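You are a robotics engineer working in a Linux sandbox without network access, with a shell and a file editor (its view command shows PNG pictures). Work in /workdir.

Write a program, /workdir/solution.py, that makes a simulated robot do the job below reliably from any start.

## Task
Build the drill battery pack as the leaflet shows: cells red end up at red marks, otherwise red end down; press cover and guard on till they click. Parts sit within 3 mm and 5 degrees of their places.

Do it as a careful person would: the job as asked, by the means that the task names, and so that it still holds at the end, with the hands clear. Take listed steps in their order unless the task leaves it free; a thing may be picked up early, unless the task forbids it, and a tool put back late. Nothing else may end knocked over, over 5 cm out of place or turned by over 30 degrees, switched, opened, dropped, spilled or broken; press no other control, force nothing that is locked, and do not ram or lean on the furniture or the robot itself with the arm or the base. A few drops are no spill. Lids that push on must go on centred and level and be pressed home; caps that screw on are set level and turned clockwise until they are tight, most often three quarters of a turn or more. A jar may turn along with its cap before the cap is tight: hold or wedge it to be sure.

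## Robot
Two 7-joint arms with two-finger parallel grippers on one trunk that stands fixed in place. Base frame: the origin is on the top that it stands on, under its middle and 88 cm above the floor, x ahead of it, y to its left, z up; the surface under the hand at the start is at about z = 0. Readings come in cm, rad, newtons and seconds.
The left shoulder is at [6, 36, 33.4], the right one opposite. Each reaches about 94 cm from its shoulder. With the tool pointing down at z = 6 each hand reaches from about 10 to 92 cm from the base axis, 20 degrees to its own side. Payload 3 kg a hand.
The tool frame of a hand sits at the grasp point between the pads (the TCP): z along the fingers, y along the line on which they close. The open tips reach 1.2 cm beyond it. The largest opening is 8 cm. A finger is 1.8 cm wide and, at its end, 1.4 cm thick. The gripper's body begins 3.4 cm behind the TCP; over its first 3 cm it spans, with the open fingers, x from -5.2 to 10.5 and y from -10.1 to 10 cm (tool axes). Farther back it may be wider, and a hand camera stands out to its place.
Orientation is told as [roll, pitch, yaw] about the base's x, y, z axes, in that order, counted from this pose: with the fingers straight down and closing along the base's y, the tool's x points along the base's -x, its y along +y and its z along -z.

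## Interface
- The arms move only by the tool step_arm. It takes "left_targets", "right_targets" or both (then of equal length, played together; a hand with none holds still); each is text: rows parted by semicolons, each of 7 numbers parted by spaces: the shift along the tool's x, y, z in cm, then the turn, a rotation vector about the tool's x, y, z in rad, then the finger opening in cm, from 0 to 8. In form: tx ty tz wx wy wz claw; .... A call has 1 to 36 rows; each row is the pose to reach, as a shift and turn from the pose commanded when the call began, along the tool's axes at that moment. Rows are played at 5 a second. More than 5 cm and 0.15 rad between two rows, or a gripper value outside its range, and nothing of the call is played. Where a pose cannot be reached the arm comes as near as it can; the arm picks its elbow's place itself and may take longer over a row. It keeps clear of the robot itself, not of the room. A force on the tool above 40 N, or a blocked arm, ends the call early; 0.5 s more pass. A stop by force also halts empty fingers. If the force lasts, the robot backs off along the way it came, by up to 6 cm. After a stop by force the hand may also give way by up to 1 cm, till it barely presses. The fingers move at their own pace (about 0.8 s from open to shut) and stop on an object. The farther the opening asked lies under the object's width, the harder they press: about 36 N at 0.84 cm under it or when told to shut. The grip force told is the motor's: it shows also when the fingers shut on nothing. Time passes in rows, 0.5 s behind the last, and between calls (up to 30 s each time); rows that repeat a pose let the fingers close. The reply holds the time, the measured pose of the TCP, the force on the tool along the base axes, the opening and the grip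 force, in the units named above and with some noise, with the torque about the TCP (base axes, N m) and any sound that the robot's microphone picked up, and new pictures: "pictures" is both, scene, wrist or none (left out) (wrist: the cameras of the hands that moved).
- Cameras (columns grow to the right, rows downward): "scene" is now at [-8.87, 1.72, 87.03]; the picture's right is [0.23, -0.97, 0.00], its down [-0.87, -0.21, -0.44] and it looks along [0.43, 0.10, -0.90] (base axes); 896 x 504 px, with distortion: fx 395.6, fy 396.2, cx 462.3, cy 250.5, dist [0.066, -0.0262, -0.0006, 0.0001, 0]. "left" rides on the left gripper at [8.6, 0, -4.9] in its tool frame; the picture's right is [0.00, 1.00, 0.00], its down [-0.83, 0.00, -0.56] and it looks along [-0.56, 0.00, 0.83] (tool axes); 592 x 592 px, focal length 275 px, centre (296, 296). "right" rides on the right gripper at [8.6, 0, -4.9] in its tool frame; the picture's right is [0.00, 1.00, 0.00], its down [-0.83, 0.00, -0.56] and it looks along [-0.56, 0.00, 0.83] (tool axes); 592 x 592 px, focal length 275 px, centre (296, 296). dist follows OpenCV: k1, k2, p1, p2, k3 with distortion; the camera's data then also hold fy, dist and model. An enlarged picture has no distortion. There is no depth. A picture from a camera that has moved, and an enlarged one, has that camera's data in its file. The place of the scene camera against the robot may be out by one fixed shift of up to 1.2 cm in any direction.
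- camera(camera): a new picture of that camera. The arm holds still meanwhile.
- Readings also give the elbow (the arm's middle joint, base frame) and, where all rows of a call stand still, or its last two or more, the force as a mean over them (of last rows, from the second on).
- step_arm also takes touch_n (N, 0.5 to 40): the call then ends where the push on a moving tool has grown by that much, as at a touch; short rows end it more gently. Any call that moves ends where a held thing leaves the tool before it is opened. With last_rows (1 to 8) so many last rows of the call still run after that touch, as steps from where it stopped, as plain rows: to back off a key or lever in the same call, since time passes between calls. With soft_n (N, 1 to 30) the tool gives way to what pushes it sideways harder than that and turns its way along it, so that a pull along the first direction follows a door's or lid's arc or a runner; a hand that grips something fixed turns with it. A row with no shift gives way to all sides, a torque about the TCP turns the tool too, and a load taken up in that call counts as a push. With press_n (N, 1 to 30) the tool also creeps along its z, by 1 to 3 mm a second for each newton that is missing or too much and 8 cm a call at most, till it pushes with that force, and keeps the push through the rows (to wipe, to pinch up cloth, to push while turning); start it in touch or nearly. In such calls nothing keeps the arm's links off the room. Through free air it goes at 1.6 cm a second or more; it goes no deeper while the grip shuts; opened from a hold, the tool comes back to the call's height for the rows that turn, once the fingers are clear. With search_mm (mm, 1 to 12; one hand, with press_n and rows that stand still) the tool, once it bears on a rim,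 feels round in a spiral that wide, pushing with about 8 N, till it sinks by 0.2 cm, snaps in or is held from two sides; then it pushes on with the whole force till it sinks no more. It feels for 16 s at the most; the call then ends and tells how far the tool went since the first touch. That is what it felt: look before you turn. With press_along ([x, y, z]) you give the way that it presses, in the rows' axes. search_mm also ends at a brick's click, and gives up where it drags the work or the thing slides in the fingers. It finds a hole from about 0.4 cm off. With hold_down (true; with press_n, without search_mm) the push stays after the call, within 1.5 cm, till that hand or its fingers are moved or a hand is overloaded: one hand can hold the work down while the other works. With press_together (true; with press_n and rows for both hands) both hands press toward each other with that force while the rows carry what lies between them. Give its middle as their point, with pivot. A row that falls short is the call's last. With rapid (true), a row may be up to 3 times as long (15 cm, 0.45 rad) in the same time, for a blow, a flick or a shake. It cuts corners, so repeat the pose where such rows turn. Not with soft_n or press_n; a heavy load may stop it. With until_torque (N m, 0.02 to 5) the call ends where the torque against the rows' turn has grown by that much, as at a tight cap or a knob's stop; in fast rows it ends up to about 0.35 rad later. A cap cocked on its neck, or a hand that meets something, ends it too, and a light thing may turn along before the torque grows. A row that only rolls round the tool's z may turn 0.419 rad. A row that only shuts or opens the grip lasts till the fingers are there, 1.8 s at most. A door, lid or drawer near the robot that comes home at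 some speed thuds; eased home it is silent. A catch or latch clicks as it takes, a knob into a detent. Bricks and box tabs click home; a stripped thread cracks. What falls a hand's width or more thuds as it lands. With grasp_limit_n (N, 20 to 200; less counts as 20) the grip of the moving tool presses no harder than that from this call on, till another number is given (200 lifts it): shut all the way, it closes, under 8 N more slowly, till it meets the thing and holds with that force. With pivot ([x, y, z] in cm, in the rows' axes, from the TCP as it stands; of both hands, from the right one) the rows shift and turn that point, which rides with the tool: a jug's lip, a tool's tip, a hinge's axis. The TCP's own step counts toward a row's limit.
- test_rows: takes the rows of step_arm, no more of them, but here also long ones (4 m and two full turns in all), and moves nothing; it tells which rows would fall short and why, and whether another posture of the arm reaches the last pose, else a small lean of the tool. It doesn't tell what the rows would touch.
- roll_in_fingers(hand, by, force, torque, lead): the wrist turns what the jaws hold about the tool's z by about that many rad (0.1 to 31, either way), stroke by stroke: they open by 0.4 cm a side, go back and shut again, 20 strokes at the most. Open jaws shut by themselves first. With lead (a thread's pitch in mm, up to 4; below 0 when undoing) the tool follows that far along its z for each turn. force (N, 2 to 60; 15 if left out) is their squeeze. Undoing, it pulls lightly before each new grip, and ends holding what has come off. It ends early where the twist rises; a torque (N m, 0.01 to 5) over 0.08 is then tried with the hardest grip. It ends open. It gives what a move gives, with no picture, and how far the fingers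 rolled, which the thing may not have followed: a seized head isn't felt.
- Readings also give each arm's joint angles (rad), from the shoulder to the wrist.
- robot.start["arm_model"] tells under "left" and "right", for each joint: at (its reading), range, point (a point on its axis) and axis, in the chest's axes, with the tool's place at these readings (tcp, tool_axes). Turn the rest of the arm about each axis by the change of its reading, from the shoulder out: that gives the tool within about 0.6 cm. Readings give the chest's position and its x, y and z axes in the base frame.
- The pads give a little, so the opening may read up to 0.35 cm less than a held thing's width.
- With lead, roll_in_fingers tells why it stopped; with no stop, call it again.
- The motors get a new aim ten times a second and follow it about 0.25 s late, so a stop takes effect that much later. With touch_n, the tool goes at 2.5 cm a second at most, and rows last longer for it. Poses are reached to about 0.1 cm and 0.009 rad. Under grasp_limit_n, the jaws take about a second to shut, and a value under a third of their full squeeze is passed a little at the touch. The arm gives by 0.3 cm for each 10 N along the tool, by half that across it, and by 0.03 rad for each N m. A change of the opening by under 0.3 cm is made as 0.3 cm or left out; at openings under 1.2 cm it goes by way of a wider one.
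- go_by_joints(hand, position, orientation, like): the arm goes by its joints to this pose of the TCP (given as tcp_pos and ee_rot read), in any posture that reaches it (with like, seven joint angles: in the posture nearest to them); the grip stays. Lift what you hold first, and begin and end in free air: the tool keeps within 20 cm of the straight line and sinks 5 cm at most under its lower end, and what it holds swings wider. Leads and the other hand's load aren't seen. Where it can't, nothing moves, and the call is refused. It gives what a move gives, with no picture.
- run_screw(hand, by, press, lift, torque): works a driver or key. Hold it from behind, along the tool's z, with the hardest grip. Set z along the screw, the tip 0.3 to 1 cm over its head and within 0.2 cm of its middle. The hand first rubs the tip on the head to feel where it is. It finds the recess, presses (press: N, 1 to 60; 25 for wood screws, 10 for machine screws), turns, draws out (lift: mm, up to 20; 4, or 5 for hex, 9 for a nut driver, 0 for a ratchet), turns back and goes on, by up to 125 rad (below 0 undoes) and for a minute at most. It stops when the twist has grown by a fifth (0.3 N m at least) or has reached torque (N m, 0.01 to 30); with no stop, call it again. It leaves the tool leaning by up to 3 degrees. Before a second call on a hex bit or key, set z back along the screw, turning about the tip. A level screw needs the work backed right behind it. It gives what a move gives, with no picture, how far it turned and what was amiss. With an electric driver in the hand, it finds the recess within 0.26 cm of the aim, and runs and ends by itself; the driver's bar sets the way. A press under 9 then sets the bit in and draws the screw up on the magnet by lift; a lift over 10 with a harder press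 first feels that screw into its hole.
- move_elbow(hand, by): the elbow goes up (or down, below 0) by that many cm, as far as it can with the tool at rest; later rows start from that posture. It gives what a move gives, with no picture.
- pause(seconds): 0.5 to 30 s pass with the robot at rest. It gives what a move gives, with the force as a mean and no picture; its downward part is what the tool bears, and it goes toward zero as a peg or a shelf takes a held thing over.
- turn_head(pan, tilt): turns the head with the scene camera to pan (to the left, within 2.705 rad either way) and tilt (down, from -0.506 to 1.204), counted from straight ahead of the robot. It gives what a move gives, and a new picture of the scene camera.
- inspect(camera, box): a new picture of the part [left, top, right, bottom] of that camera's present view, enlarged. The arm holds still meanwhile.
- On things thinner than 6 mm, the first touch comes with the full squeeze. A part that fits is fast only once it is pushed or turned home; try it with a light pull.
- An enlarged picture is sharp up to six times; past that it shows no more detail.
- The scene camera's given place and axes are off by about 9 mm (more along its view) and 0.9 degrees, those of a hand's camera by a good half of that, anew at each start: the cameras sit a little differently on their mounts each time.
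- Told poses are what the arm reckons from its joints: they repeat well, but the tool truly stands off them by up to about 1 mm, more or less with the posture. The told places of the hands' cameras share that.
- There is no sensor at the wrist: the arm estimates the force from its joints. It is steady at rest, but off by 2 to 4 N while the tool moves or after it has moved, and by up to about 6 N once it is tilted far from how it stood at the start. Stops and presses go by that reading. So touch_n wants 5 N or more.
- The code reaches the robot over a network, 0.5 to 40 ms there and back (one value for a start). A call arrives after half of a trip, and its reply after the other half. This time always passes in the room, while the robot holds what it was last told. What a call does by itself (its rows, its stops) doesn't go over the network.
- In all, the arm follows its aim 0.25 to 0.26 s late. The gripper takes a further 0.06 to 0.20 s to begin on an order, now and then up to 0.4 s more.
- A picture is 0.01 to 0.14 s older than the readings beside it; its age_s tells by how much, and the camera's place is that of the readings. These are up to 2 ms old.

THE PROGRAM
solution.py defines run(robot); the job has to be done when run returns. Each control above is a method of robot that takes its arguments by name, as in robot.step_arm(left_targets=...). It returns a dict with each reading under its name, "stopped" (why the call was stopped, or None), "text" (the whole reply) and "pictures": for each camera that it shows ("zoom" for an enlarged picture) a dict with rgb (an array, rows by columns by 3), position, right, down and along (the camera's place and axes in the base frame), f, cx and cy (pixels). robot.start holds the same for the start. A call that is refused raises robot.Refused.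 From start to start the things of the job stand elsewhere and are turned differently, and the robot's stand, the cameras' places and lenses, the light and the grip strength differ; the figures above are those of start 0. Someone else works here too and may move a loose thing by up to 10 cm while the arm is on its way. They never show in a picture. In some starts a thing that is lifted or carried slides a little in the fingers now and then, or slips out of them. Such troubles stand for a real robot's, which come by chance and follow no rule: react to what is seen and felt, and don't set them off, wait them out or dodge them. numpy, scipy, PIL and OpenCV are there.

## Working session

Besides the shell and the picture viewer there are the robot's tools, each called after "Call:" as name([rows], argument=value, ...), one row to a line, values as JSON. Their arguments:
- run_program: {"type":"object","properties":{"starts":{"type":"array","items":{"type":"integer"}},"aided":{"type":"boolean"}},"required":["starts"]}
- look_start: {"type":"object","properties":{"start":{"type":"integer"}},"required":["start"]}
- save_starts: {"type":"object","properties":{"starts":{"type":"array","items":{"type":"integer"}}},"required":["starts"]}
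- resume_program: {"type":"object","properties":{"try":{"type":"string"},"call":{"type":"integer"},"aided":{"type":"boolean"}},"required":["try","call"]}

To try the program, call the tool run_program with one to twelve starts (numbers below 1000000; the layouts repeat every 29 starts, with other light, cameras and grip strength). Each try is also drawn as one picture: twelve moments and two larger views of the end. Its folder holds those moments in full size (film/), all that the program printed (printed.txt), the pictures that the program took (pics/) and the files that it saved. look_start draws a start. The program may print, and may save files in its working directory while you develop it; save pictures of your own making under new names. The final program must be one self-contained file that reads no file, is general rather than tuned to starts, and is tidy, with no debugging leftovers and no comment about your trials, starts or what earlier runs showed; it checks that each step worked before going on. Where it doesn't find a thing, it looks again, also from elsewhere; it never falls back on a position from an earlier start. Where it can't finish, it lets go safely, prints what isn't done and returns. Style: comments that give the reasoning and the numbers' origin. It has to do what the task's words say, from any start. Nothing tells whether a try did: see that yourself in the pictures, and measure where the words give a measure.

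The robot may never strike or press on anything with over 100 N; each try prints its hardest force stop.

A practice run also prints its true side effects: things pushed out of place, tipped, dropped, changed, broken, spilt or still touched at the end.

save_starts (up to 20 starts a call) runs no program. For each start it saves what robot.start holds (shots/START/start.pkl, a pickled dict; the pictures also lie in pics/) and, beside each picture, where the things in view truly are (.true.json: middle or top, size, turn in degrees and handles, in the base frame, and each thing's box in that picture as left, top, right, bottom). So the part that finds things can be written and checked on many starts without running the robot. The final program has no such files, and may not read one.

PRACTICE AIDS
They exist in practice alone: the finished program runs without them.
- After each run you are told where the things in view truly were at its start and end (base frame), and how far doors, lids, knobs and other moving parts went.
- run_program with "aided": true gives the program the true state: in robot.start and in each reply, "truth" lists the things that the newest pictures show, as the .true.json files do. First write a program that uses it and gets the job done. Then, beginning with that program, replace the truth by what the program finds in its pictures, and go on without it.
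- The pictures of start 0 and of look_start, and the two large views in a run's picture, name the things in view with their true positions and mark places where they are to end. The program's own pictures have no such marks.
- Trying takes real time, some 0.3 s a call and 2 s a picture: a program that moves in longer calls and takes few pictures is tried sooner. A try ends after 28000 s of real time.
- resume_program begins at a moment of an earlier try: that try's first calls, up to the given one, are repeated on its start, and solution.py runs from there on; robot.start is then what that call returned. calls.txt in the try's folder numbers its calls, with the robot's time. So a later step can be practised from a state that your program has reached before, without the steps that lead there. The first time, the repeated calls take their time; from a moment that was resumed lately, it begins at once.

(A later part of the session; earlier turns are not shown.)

```bash
cd /workdir && ls -la . src runs | head -100 && cat src/a_base.py
```

```text
.:
total 92
drwxr-xr-x  8 agent agent  4096 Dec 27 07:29 .
drwxr-xr-x 22 root  root   4096 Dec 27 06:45 ..
-rw-r--r--  1 agent agent  2583 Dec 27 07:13 ba0.py
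-rw-r--r--  1 agent agent  3805 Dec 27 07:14 geo0.py
-rw-r--r--  1 agent agent  1446 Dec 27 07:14 geo1.py
-rw-r--r--  1 agent agent  1630 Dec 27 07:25 geo2.py
-rw-r--r--  1 agent agent  1190 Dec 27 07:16 ik0.py
-rw-r--r--  1 agent agent  1503 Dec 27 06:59 lib0.py
-rw-r--r--  1 agent agent   591 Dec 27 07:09 mont.py
drwxr-xr-x  2 agent agent  4096 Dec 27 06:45 pics
drwxr-xr-x 10 agent agent  4096 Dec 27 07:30 runs
drwxr-xr-x 31 agent agent  4096 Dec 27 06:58 shots
-rw-r--r--  1 agent agent 26881 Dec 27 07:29 solution.py
drwxr-xr-x  2 agent agent  4096 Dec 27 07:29 src
drwxr-xr-x  3 agent agent  4096 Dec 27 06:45 start0
drwxr-xr-x  2 agent agent  4096 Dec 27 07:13 tmp

runs:
total 40
drwxr-xr-x 10 agent agent 4096 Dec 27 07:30 .
drwxr-xr-x  8 agent agent 4096 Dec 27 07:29 ..
drwxr-xr-x  3 agent agent 4096 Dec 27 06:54 002_start1
drwxr-xr-x  4 agent agent 4096 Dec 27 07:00 004_start2
drwxr-xr-x  4 agent agent 4096 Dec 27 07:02 005_start2
drwxr-xr-x  4 agent agent 4096 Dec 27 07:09 006_start2
drwxr-xr-x  4 agent agent 4096 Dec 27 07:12 007_start0
drwxr-xr-x  4 agent agent 4096 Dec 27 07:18 008_start28
drwxr-xr-x  4 agent agent 4096 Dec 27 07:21 009_start28
drwxr-xr-x  4 agent agent 4096 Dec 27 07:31 010_start2

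src:
total 44
drwxr-xr-x 2 agent agent  4096 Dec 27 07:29 .
drwxr-xr-x 8 agent agent  4096 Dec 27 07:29 ..
-rw-r--r-- 1 agent agent  3468 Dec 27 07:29 a_base.py
-rw-r--r-- 1 agent agent 12708 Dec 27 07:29 b_view.py
-rw-r--r-- 1 agent agent  8561 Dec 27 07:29 d_arm.py
-rw-r--r-- 1 agent agent  2144 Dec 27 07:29 dev_survey.py
"""Build the drill battery pack: back row, front row, link plate, cover, guard.

Lengths are in cm and angles in rad; a pose is a 4 x 4 matrix in the base frame.
All measuring is done with the hand cameras, which are first calibrated on the case.
"""
from itertools import product

import cv2
import numpy as np
from scipy import ndimage
from scipy.spatial.transform import Rotation

PI = np.pi

# Sizes of the parts, measured by fitting outlines to calibrated pictures. "Half" sizes run from
# the middle. A part's frame lies in the middle of its underside, with x along its length and
# pointing to the end with the tower. The case's frame lies in its top face, the cell's in its
# middle with z pointing to the red end.
BOARD_TOP = 0.9                     # the job board's thickness; the bench is z = 0
BOARD_HALF, BOARD_MIDDLE = (34.5, 11.2), 4.0    # its middle lies 4 cm behind the case's
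CASE_TOP, CASE_HALF = 3.3, (8.2, 3.8)
PITCH, ROW, POCKET_HALF = 2.64, 2.07, 1.17
MARK_HALF = (1.14, 0.863)           # a red and a white mark together
PIN_X, PIN_TOP = 7.1, 3.3
CELL_R, CELL_HALF = 1.1, 2.15
PLATE_HALF, PLATE_THICK, HOLE_R = (7.7, 3.4), 0.3, 0.35
TOWER_X, TOWER_HALF, TOWER_TOP = 2.6, (1.3, 1.1), 4.5
COVER_HALF, COVER_TOP = (8.55, 4.15), 5.0
CHIMNEY_HALF, CHIMNEY_BORE, CHIMNEY_TOP = (1.7, 1.5), (1.4, 1.2), 7.2
GUARD_HALF, GUARD_TOP = (1.7, 1.5), 1.5

# The hand, from the robot's data sheet.
TIP = 1.2                           # the fingertips reach this far beyond the TCP
DOWN = np.diag([-1.0, 1.0, -1.0])   # the tool's axes at roll, pitch, yaw = 0
CAMERA_PLACE = np.array([8.6, 0.0, -4.9])
CAMERA_AXES = Rotation.from_matrix([[0, -0.8267, -0.5627], [1, 0, 0], [0, -0.5627, 0.8267]]).as_matrix()


class Trouble(Exception):
    """A step did not work out; the text says which."""


# ---------------------------------------------------------------- geometry

def pose(place=(0, 0, 0), axes=np.eye(3)):
    result = np.eye(4)
    result[:3, :3], result[:3, 3] = axes, place
    return result


def shift(x=0.0, y=0.0, z=0.0):
    return pose((x, y, z))


def turn(x=0.0, y=0.0, z=0.0):
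    return pose(axes=Rotation.from_rotvec([x, y, z]).as_matrix())


def step(six):
    """The pose made of a shift and a rotation vector."""
    return pose(six[:3], cv2.Rodrigues(np.array(six[3:6], float))[0])


def between(start, end):
    """The shift and rotation vector from one pose to another, along the first one's axes."""
    change = inverse(start) @ end
    return np.r_[change[:3, 3], Rotation.from_matrix(change[:3, :3]).as_rotvec()]


def inverse(frame):
    return pose(-frame[:3, :3].T @ frame[:3, 3], frame[:3, :3].T)


def apply(frame, points):
    return np.asarray(points, float) @ frame[:3, :3].T + frame[:3, 3]


def unit(vector):
    return vector / np.maximum(np.linalg.norm(vector, axis=-1, keepdims=True), 1e-9)


def length(vector):
    return float(np.linalg.norm(vector))


def heading(frame):
    return float(np.arctan2(frame[1, 0], frame[0, 0]))


def tool_pose(place, yaw=0.0, pitch=0.0):
    return shift(*place) @ turn(z=yaw) @ turn(y=pitch) @ pose(axes=DOWN)


def at_height(frame, z):
    return shift(z=z - frame[2, 3]) @ frame


def block(xs, ys, zs, gap=0.6):
    """Points that fill the box with these ranges, no farther apart than gap."""
    axes = [np.linspace(low, high, int(np.ceil(abs(high - low) / gap)) + 1) for low, high in (xs, ys, zs)]
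    return np.stack(np.meshgrid(*axes, indexing='ij'), -1).reshape(-1, 3)
```

```bash
cd /workdir && cat src/b_view.py
```

```text
# ---------------------------------------------------------------- pictures

def ramp(value, low, high):
    return np.clip((value - low) / (high - low), 0, 1)


def tint(rgb, name):
    """How much white-balanced pixels show a colour, from 0 to 1. Ratios keep shadows out of it."""
    r, g, b = rgb[..., 0] + 6, rgb[..., 1] + 6, rgb[..., 2] + 6     # the 6 damps noise in the dark
    if name == 'green':
        return ramp(g / np.maximum(r, b), 1.08, 1.28)
    if name == 'red':
        return ramp((r - g) / r - 2 * np.maximum(g - b, 0) / r, 0.1, 0.26)
    if name == 'blue':
        return ramp(b / np.maximum(r, 0.9 * g), 1.12, 1.35)
    if name == 'yellow':
        return ramp(g / b, 2.2, 2.9) * ramp(g / r, 0.62, 0.7) * ramp(r / g, 0.92, 1.0)
    raise ValueError(name)


def finger_blocks(opening):
    """Corners of the pads and of the slanting links behind them, in the tool frame."""
    pad = [(x, y, z) for x in (-0.9, 0.9) for y in (-0.1, 1.4) for z in (-0.9, TIP)]
    link = [(x, y, z) for x in (-1.0, 1.0) for y, z in ((0.8, -0.9), (1.5, 0.0), (1.2, -3.6), (3.0, -2.4), (3.0, -3.6))]
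    return [(np.array(part) + (0, opening / 2, 0)) * (1, side, 1) for part in (pad, link) for side in (1, -1)]


class View:
    """A hand camera's picture, with the pose of the tool that it was taken from."""

    def __init__(self, picture, tool, opening, camera):
        self.raw = picture['rgb']
        self.focal = float(picture['f'])
        self.centre = np.array([picture['cx'], picture['cy']]) - 0.5    # arrays count from a pixel's middle
        self.tool, self.opening, self.camera = tool, opening, camera
        self.cache = {}

    @property
    def frame(self):
        return self.tool @ self.camera.mount

    def pixels(self, local):
        return local[..., :2] / np.maximum(local[..., 2:], 0.3) * self.focal + self.centre

    def project(self, points):
        return self.pixels(apply(inverse(self.frame), points))

    def colours(self, pixels):
        if 'rgb' not in self.cache:
            self.cache['rgb'] = self.raw.astype(np.float32)
        return sample(self.cache['rgb'], pixels) * self.camera.balance

    def layer(self, name):
        if name not in self.cache:
            self.cache[name] = tint(self.raw * self.camera.balance, name).astype(np.float32)
        return self.cache[name]

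    def open_part(self):
        """1 where the picture is not covered by the hand's own fingers or body."""
        if 'open' not in self.cache:
            mask = np.ones(self.raw.shape[:2], np.float32)
            body = block((-2.2, 2.2), (-10, 10), (-3.6, -3.4), 20)
            for corners in finger_blocks(self.opening) + [body]:
                hull = cv2.convexHull(np.int32(self.pixels(apply(inverse(self.camera.mount), corners))))
                cv2.fillConvexPoly(mask, hull, 0)
            self.cache['open'] = cv2.erode(mask, np.ones((5, 5)), borderValue=0)
        return self.cache['open']

    def shows(self, pixels):
        return sample(self.open_part(), pixels) > 0.99


def sample(image, pixels):
    """The image's values at pixel places of any shape; zero outside it."""
    flat = pixels.reshape(-1, 2).astype(np.float32)
    width = 4096                                        # OpenCV's maps must stay under 32767 a side
    padded = np.zeros((-(-max(len(flat), 1) // width) * width, 2), np.float32)
    padded[:len(flat)] = flat
    values = cv2.remap(image, padded.reshape(-1, width, 2), None, cv2.INTER_LINEAR)
    return values.reshape((-1,) + image.shape[2:])[:len(flat)].reshape(pixels.shape[:-1] + image.shape[2:])


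class Camera:
    """What is learnt about one hand camera: its pose on the tool and its white balance."""

    def __init__(self):
        self.mount = pose(CAMERA_PLACE, CAMERA_AXES)
        self.balance = np.ones(3, np.float32)
        self.calibrated = False


# ---------------------------------------------------------------- outlines and their fit
# An outline is a list of (points, tangents, colour). Seen from the camera, the named colour lies
# to the left of the tangent. 'dark' and 'light' ask for a step in brightness instead.

def rounded_box(middle, half, radius, z, colour, gap=0.4):
    """The rim of a level rounded rectangle, counter-clockwise from above."""
    points, tangents = [], []
    for quarter in range(4):
        a, b = half if quarter % 2 == 0 else half[::-1]
        along = np.linspace(-1, 1, int(2 * (b - radius) / gap) + 3)[1:-1] * (b - radius)
        arc = np.linspace(0, PI / 2, int(1.6 * radius / gap + 0.5) + 2)[1:-1]
        side = np.r_[np.c_[np.full(len(along), a), along],
                     np.c_[a - radius + radius * np.cos(arc), b - radius + radius * np.sin(arc)]]
        direction = np.r_[np.tile([0, 1], (len(along), 1)), np.c_[-np.sin(arc), np.cos(arc)]]
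        spin = turn(z=quarter * PI / 2)[:2, :2].T
        points.append(side @ spin + middle)
        tangents.append(direction @ spin)
    points, tangents = np.concatenate(points), np.concatenate(tangents)
    return np.c_[points, np.full(len(points), z)], np.c_[tangents, np.zeros(len(points))], colour


CASE_OUTLINE = ([rounded_box((k * PITCH, 0), MARK_HALF, 0, 0, 'light') for k in range(-2, 3)]
                + [rounded_box((k * PITCH, y), (POCKET_HALF,) * 2, 0.73, 0, 'dark')
                   for k in range(-2, 3) for y in (-ROW, ROW)]
                + [rounded_box((0, 0), CASE_HALF, 0.4, 0, 'any')])


def case_outline(eye):
    return CASE_OUTLINE


def find_edges(view, to_camera, outline, reach):
    """Looks for each outline point's edge within reach (cm) across it.

    Returns the points in view, the edges' normals in the picture, the edges' places along those
    normals, and which of them were found.
    """
    points = np.concatenate([piece[0] for piece in outline])
    tangents = np.concatenate([piece[1] for piece in outline])
    names = np.concatenate([[piece[2]] * len(piece[0]) for piece in outline])
    local = apply(to_camera, points)
    spots = view.pixels(local)
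    along = unit(view.pixels(apply(to_camera, points + 0.01 * tangents)) - spots)
    normals = along[:, ::-1] * (-1, 1)                  # these point away from the named colour
    keep = (local[:, 2] > 1) & view.shows(spots + 3 * normals) & view.shows(spots - 3 * normals)
    points, names, spots, along, normals = points[keep], names[keep], spots[keep], along[keep], normals[keep]
    if not keep.any():
        return points, normals, np.zeros(0), np.zeros(0, bool)
    width = np.clip(reach * view.focal / np.median(local[keep, 2]), 2, 40)
    offsets = np.arange(-int(width) - 3, int(width) + 3.1, 0.5)
    across = spots[:, None] + normals[:, None] * offsets[:, None]
    profile = sum(view.colours(across + k * along[:, None]) for k in (-1.5, 0, 1.5)) / 3
    # Steps are taken over 2 px; the colours on both sides are read 2.5 px from the edge.
    strength = np.linalg.norm(profile[:, 7:-3] - profile[:, 3:-7], axis=2)
    inner, outer, offsets = profile[:, :-10], profile[:, 10:], offsets[5:-5]
    fits = np.ones_like(strength)
    for name in set(names):
        rows = names == name
        if name in ('dark', 'light'):
            brighter = inner[rows].max(2) > outer[rows].max(2)
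            fits[rows] = brighter == (name == 'light')
        elif name != 'any':
            fits[rows] = tint(inner[rows], name) * (1 - 0.8 * tint(outer[rows], name))
    peak = (strength[:, 1:-1] >= strength[:, :-2]) & (strength[:, 1:-1] > strength[:, 2:]) & (strength[:, 1:-1] > 5)
    peak &= view.shows(across[:, 6:-6]) & (fits[:, 1:-1] > 0.12)
    merit = peak * np.sqrt(strength[:, 1:-1]) * fits[:, 1:-1] / (1 + (offsets[1:-1] / width) ** 2)
    best, each = merit.argmax(1) + 1, np.arange(len(points))
    before, top, after = (strength[each, best + k] for k in (-1, 0, 1))
    fine = 0.25 * (before - after) / np.minimum(before - 2 * top + after, -1e-6)    # the parabola's crest
    return points, normals, (spots * normals).sum(1) + offsets[best] + fine, merit.max(1) > 0


def fit_outline(views, outline, to_camera, spread, reaches):
    """Finds the numbers x for which the outline, placed by to_camera(x, view), lies on the edges.

    spread is how far each number is expected from zero. Returns x and the share of the outline
    in view that then has an edge within 0.06 cm or 1 px.
    """
    spread = np.asarray(spread, float)
    x = np.zeros(len(spread))
    for reach in reaches:
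        edges, scale, total = [], [], 0
        for view in views:
            frame = to_camera(x, view)
            points, normals, places, found = find_edges(view, frame, outline(inverse(frame)[:3, 3]), reach)
            edges.append((view, points[found], normals[found], places[found]))
            scale.append(view.focal / apply(frame, points[found])[:, 2])
            total += len(points)
        scale = np.concatenate(scale)
        if len(scale) < 12:
            return x, 0.0

        def misses(x):
            return np.concatenate([(view.pixels(apply(to_camera(x, view), points)) * normals).sum(1) - places
                                   for view, points, normals, places in edges])

        for tolerance in (reach / 2, reach / 4, reach / 6, reach / 6):
            miss = misses(x)
            slope = np.array([misses(x + 1e-4 * row) - miss for row in np.eye(len(x))]).T / 1e-4
            # Cauchy weights. Neighbouring points err together, so each counts as 1 px of noise.
            weight = 1 / (1 + (miss / np.maximum(tolerance * scale, 0.5)) ** 2)
            x = x - np.linalg.solve(slope.T * weight @ slope + np.diag(spread ** -2),
                                    slope.T * weight @ miss + x / spread ** 2)
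    return x, float((abs(misses(x)) < np.maximum(0.06 * scale, 1)).sum() / total)


def fit_part(views, outline, guess, spread, reaches=(0.5, 0.25, 0.12)):
    """A part's pose from its edges, and the share of its outline that was found."""
    x, share = fit_outline(views, outline, lambda x, view: inverse(view.frame) @ guess @ step(x), spread, reaches)
    return guess @ step(x), share


def calibrate(camera, views, case, reaches):
    """Moves the camera's mount and the level case together until all the views agree."""
    nominal = pose(CAMERA_PLACE, CAMERA_AXES)
    known = between(nominal, camera.mount)

    def to_camera(x, view):
        return inverse(view.tool @ nominal @ step(known + x[4:])) @ case @ step([*x[:3], 0, 0, x[3]])

    # The data sheet's mount errors are 5 mm and half a degree; the case's height is known well.
    x, share = fit_outline(views, case_outline, to_camera, [2, 2, 0.1, 0.2] + [0.6] * 3 + [0.01] * 3, reaches)
    camera.mount = nominal @ step(known + x[4:])
    for view in views:
        view.cache.pop('open', None)
    return case @ step([*x[:3], 0, 0, x[3]]), share


def find_case(view, around, span):
    """Matches the bright strip of marks on its dark block against the picture, laid flat."""
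    grain = 0.15
    ticks = np.arange(-span, span, grain)
    x, y = np.meshgrid(around[0] + ticks, around[1] + ticks, indexing='ij')
    spots = view.project(np.dstack([x, y, np.full_like(x, CASE_TOP)]))
    flat = np.where(view.shows(spots), np.sqrt(view.colours(spots).max(2)), 12).astype(np.float32)
    u, v = np.meshgrid(*[np.arange(-60, 61) * grain] * 2, indexing='ij')
    best = (0.0, None)
    for yaw in np.radians(np.arange(-135, -44, 3)):     # its label faces the robot, give or take
        a, b = u * np.cos(yaw) + v * np.sin(yaw), v * np.cos(yaw) - u * np.sin(yaw)
        face = (abs(a) < CASE_HALF[0] - 0.3) & (abs(b) < CASE_HALF[1] - 0.3)
        marks = (abs(a) < 2.5 * PITCH) & (abs(b) < MARK_HALF[1]) & (abs((a / PITCH + 0.5) % 1 - 0.5) < MARK_HALF[0] / PITCH)
        pattern = np.where(face, marks - marks[face].mean(), 0).astype(np.float32)
        mean, power = (cv2.filter2D(image, -1, np.float32(face / face.sum())) for image in (flat, flat ** 2))
        match = cv2.filter2D(flat, -1, pattern / length(pattern)) / np.sqrt(face.sum() * (power - mean ** 2 + 1))
        spot = np.unravel_index(match.argmax(), match.shape)
        if match[spot] > best[0]:
            best = (match[spot], shift(x[spot], y[spot], CASE_TOP) @ turn(z=yaw))
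    return best[1] if best[0] > 0.6 else None


def mark_colours(views, case):
    """The colour of each pocket's mark, by (column, row); read beside its printed sign."""
    colours = {}
    for column, row in product(range(-2, 3), (-1, 1)):
        spots = apply(case, [(column * PITCH + x, row * 0.43, 0) for x in (-0.8, -0.65, 0.65, 0.8)])
        seen = [view.colours(view.project(spots))[view.shows(view.project(spots))] for view in views]
        colours[column, row] = np.median(np.concatenate(seen), axis=0)
    return colours
```

```bash
cd /workdir && cat src/d_arm.py src/dev_survey.py
```

```text
# ---------------------------------------------------------------- the arms

def hand_points(opening):
    """Points on the hand's shape in the tool frame: fingers, body, camera, wrist."""
    fingers = np.r_[block((-0.9, 0.9), (0, 1.4), (-0.9, TIP)), block((-1, 1), (1.0, 2.1), (-2, -0.9)),
                    block((-1, 1), (1.4, 2.9), (-3.4, -2))] + (0, opening / 2, 0)
    return np.r_[fingers, fingers * (1, -1, 1), HAND_BODY]


HAND_BODY = np.r_[block((-2.2, 2.2), (-10.1, 10.1), (-3.5, -3.5), 0.8), block((-2.4, 2.4), (-10.1, 10.1), (-9, -5), 2),
                  block((7.0, 10.5), (-1.7, 1.7), (-6.5, -3.4), 0.9), block((3, 7), (-0.8, 0.8), (-7, -7), 1),
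                  [(r * np.cos(a), r * np.sin(a), z) for a in np.arange(0, 2 * PI, PI / 10)
                   for r, z in ((4.5, -10), (8.5, -12.5), (8.5, -16), (7, -21), (7, -27))]]


class Arm:
    """One arm: its kinematics, its moves and its camera."""

    def __init__(self, robot, side):
        self.robot, self.side, self.camera = robot, side, Camera()
        model = robot.start['arm_model'][side]
        chest = pose(robot.start['chest position'], np.array(robot.start['chest axes']).T)
        self.rest, (self.low, self.high) = np.array(model['at']), np.array(model['range']).T
        self.pivots, self.axes = apply(chest, model['point']), unit(np.array(model['axis']) @ chest[:3, :3].T)
        self.rest_tool = chest @ pose(model['tcp'], Rotation.from_matrix(np.array(model['tool_axes']).T).as_matrix())
        self.note(robot.start)
        self.aim, self.grip = self.tool, self.opening

    def note(self, reply):
        side = self.side
        self.tool = pose(reply[side + '_tcp_pos'], Rotation.from_euler('xyz', reply[side + '_ee_rot']).as_matrix() @ DOWN)
        self.joints, self.opening = np.array(reply[side + '_joint angles']), reply[side + '_opening']
        self.force, self.reply = np.array(reply[side + '_contact_force']), reply

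    # -- kinematics

    def forward(self, joints):
        """Tool poses, joint pivots and joint axes for a batch of postures."""
        count = len(joints)
        spin, move = np.tile(np.eye(3), (count, 1, 1)), np.zeros((count, 3))
        pivots, axes = np.zeros((count, 7, 3)), np.zeros((count, 7, 3))
        for k, (pivot, axis) in enumerate(zip(self.pivots, self.axes)):
            pivots[:, k], axes[:, k] = spin @ pivot + move, spin @ axis
            spin = spin @ Rotation.from_rotvec(np.outer(joints[:, k] - self.rest[k], axis)).as_matrix()
            move = pivots[:, k] - spin @ pivot
        tools = np.tile(np.eye(4), (count, 1, 1))
        tools[:, :3, :3], tools[:, :3, 3] = spin @ self.rest_tool[:3, :3], spin @ self.rest_tool[:3, 3] + move
        return tools, pivots, axes

    def strain(self, joints):
        """Per joint, how far a posture is from an easy one, and the slope of that.

        Easy means elbow up (joints 3 and 5 near zero) and 0.3 rad of room to every stop, for
        closer to a stop the arm starts to swing its elbow on its own.
        """
        crowded = np.maximum(joints - self.high + 0.3, 0) - np.maximum(self.low + 0.3 - joints, 0)
        easy = np.array([0, 0, 1.2, 0, 0.4, 0, 0])
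        return np.c_[easy * joints, 8 * crowded], np.c_[np.tile(easy, (len(joints), 1)), 8.0 * (crowded != 0)]

    def postures(self, goal, near=None):
        """(strain, joints) of the postures that reach a pose, easiest first; or the one next to near."""
        if near is None:
            joints = np.tile(self.rest, (15, 1))
            bearing = [np.arctan2(*(place - self.pivots[0])[1::-1]) for place in (goal[:3, 3], self.rest_tool[:3, 3])]
            joints[:, 0] += self.axes[0, 2] * (bearing[0] - bearing[1])
            joints[:, 1:6] = 0.3, 0, 2.3, 0, 0.7
            joints[:, [4, 6]] = list(product((-2, -1, 0, 1, 2), (-2.8, -0.8, 1.2)))
            start, pull = joints.copy(), 0.02
        else:
            joints, start, pull = np.array([near]), near, 1.5
        for _ in range(30):                             # Gauss-Newton; 1 mm or 5 mrad weigh as 1 of strain
            tools, pivots, axes = self.forward(joints)
            miss = np.c_[10 * (tools[:, :3, 3] - goal[:3, 3]),
                         200 * Rotation.from_matrix(tools[:, :3, :3] @ goal[:3, :3].T).as_rotvec()]
            slope = np.concatenate([10 * np.cross(axes, tools[:, None, :3, 3] - pivots), 200 * axes], 2)
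            strain, rate = self.strain(joints)
            gradient = (slope @ miss[..., None])[..., 0] + (strain * rate).reshape(-1, 2, 7).sum(1) + pull ** 2 * (joints - start)
            damping = (rate ** 2).reshape(-1, 2, 7).sum(1) + pull ** 2 + 0.5 + np.linalg.norm(miss, axis=1)[:, None]
            change = np.linalg.solve(slope @ slope.transpose(0, 2, 1) + damping[..., None] * np.eye(7), gradient[..., None])[..., 0]
            change /= np.maximum(abs(change).max(1, keepdims=True) / 0.4, 1)
            joints = np.clip(joints - change, self.low + 0.04, self.high - 0.04)
        cost = (self.strain(joints)[0] ** 2).sum(1)
        found = []
        for k in np.argsort(cost):
            if length(miss[k]) < 1 and all(abs(joints[k] - other).max() > 0.5 for _, other in found):
                found.append((float(cost[k]), joints[k]))
        return found

    # -- moves

    def rows(self, goals, pace, hold=0):
        """Rows along straight lines through the goals, pace cm a row at most."""
        poses, last = [], self.aim
        for goal in goals:
            way = between(last, goal)
            count = max(1, int(np.ceil(max(length(way[:3]) / pace, length(way[3:]) / 0.13))))
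            poses += [last @ step(way * (k + 1) / count) for k in range(count)]
            last = goal
        return poses + [last] * hold

    def text(self, poses):
        return {self.side + '_targets': ';'.join(' '.join('%.4f' % v for v in (*between(self.aim, row), self.grip))
                                                 for row in poses)}

    def can_glide(self, *goals):
        return 'fall short' not in self.robot.test_rows(**self.text(goals))['text']

    def glide(self, *goals, pace=3.0, hold=0, **options):
        """Straight moves. Returns whether the tool got there without a stop."""
        poses = self.rows(goals, pace, hold)
        for first in range(0, len(poses), 36):
            part = poses[first:first + 36]
            self.note(self.robot.step_arm(**self.text(part), **options))
            arrived = not self.reply['stopped'] and 'out of reach' not in self.reply['text']
            # Rows count from the commanded pose, which is only known while the tool follows it.
            lag = between(part[-1], self.tool)
            self.aim = part[-1] if arrived and length(lag[:3]) < 0.2 and length(lag[3:]) < 0.015 else self.tool
            if not arrived:
                return False
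        return True

        self.grip = opening
        self.glide(self.aim, hold=1)

    def swing(self, goal, joints):
        """A move by joints; returns whether the robot took it."""
        try:
            self.note(self.robot.go_by_joints(
                hand=self.side, position=goal[:3, 3].tolist(), like=joints.tolist(),
                orientation=Rotation.from_matrix(goal[:3, :3] @ DOWN).as_euler('xyz').tolist()))
        except self.robot.Refused:
            return False
        arrived = length(between(goal, self.tool)[:3]) < 0.3 and not self.reply['stopped']
        self.aim = goal if arrived else self.tool
        return arrived

    def look(self, points=None):
        """A picture: the whole view, or enlarged to just hold these points."""
        if points is None:
            picture = self.robot.camera(camera=self.side)['pictures'][self.side]
        else:
            whole = self.robot.start['pictures'][self.side]
            size = whole['rgb'].shape[0]
            spots = View(whole, self.tool, self.opening, self.camera).project(points)
            half = int(np.clip(np.ptp(spots, axis=0).max() / 2 + 5, size / 8, size / 2))
            x, y = np.clip((spots.min(0) + spots.max(0)) / 2, half, size - half).astype(int).tolist()
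            picture = self.robot.inspect(camera=self.side, box=[x - half, y - half, x + half, y + half])['pictures']['zoom']
        # The camera's told axes have more digits than the tool's, so they give the tool's turn.
        axes = Rotation.from_matrix(np.array([picture['right'], picture['down'], picture['along']]).T).as_matrix()
        return View(picture, pose(self.tool[:3, 3], axes @ CAMERA_AXES.T), self.opening, self.camera)

import pickle,time
np.set_printoptions(precision=3,suppress=True,linewidth=200)
def run(robot):
    L,R=Arm(robot,'left'),Arm(robot,'right')
    def go(a,T):
        t=time.process_time(); P=a.postures(T)
        if not P: print('no ik',T[:3,3]); return False
        c,q=min(P,key=lambda p:p[0]+.1*((p[1]-a.joints)**2).sum())
        ok=a.swing(T,q); print(a.side,T[:3,3],'cost %.1f'%c,q,ok,'dq %.2f'%abs(q-a.joints).max(),a.reply['time'],'%.2f'%(time.process_time()-t)); return ok
    def park(a):
        s=a.pivots[0]; go(a,tool_pose((s[0]+27,s[1]+np.sign(s[1])*2,52)))
    def aimcam(target,dist,yaw,pitch,off):
        T=tool_pose((0,0,0),yaw,pitch); c=T@pose(CAMERA_PLACE,CAMERA_AXES)
        return shift(*(target-apply(c,(off[0],off[1],dist))))@T
    park(L)
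    go(R,tool_pose((36,2,30),0,.3))
    v=R.look(); case=find_case(v,(30,2),32); print(case[:3,3],heading(case))
    out={}
    for a,s in((R,1),(L,-1)):
        if a is L:
            park(R); go(L,tool_pose((36,case[1,3]+8,30),0,.3)); v=L.look(); case=find_case(v,case[:2,3],12)
        views=[v]
        case,sh=calibrate(a.camera,views,case,(.5,.3,.15)); print('first',sh,case[:3,3],heading(case),between(pose(CAMERA_PLACE,CAMERA_AXES),a.camera.mount))
        for yaw,pitch,dist,off in[(0,.6,19,(7,-2)),(0,0,19,(-6,-2)),(s*PI/2,0,19,(4,-3)),(s*PI,.0,19,(0,-3))]:
            go(a,aimcam(case[:3,3],dist,yaw,pitch,off)); views.append(a.look(apply(case,block((-9,9),(-5,5),(0,0),20))))
            case,sh=calibrate(a.camera,views,case,(.6,.3,.15,.1)); print('  ',round(sh,2),case[:3,3],'%.4f'%heading(case),between(pose(CAMERA_PLACE,CAMERA_AXES),a.camera.mount))
        cx,cy=case[:2,3]
        plan=[(13,20,30,PI,0),(13,0,30,PI,0),(13,-22,30,PI,0),(6,-22,27,0,.4),(4,8,27,0,.4)] if a is R else [(13,30,36,-PI,0),(10,31,38,-PI/2,0),(8,24,30,0,.4)]
        for x,y,z,yaw,pitch in plan:
            if go(a,tool_pose((cx+x,cy+y,z),yaw,pitch)): views.append(a.look())
        out[a.side]=dict(case=case,mount=a.camera.mount,views=[(dict(rgb=v.raw,f=v.focal,cx=v.centre[0]+.5,cy=v.centre[1]+.5),v.tool,v.opening) for v in views])
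    pickle.dump(out,open('survey.pkl','wb'))
```

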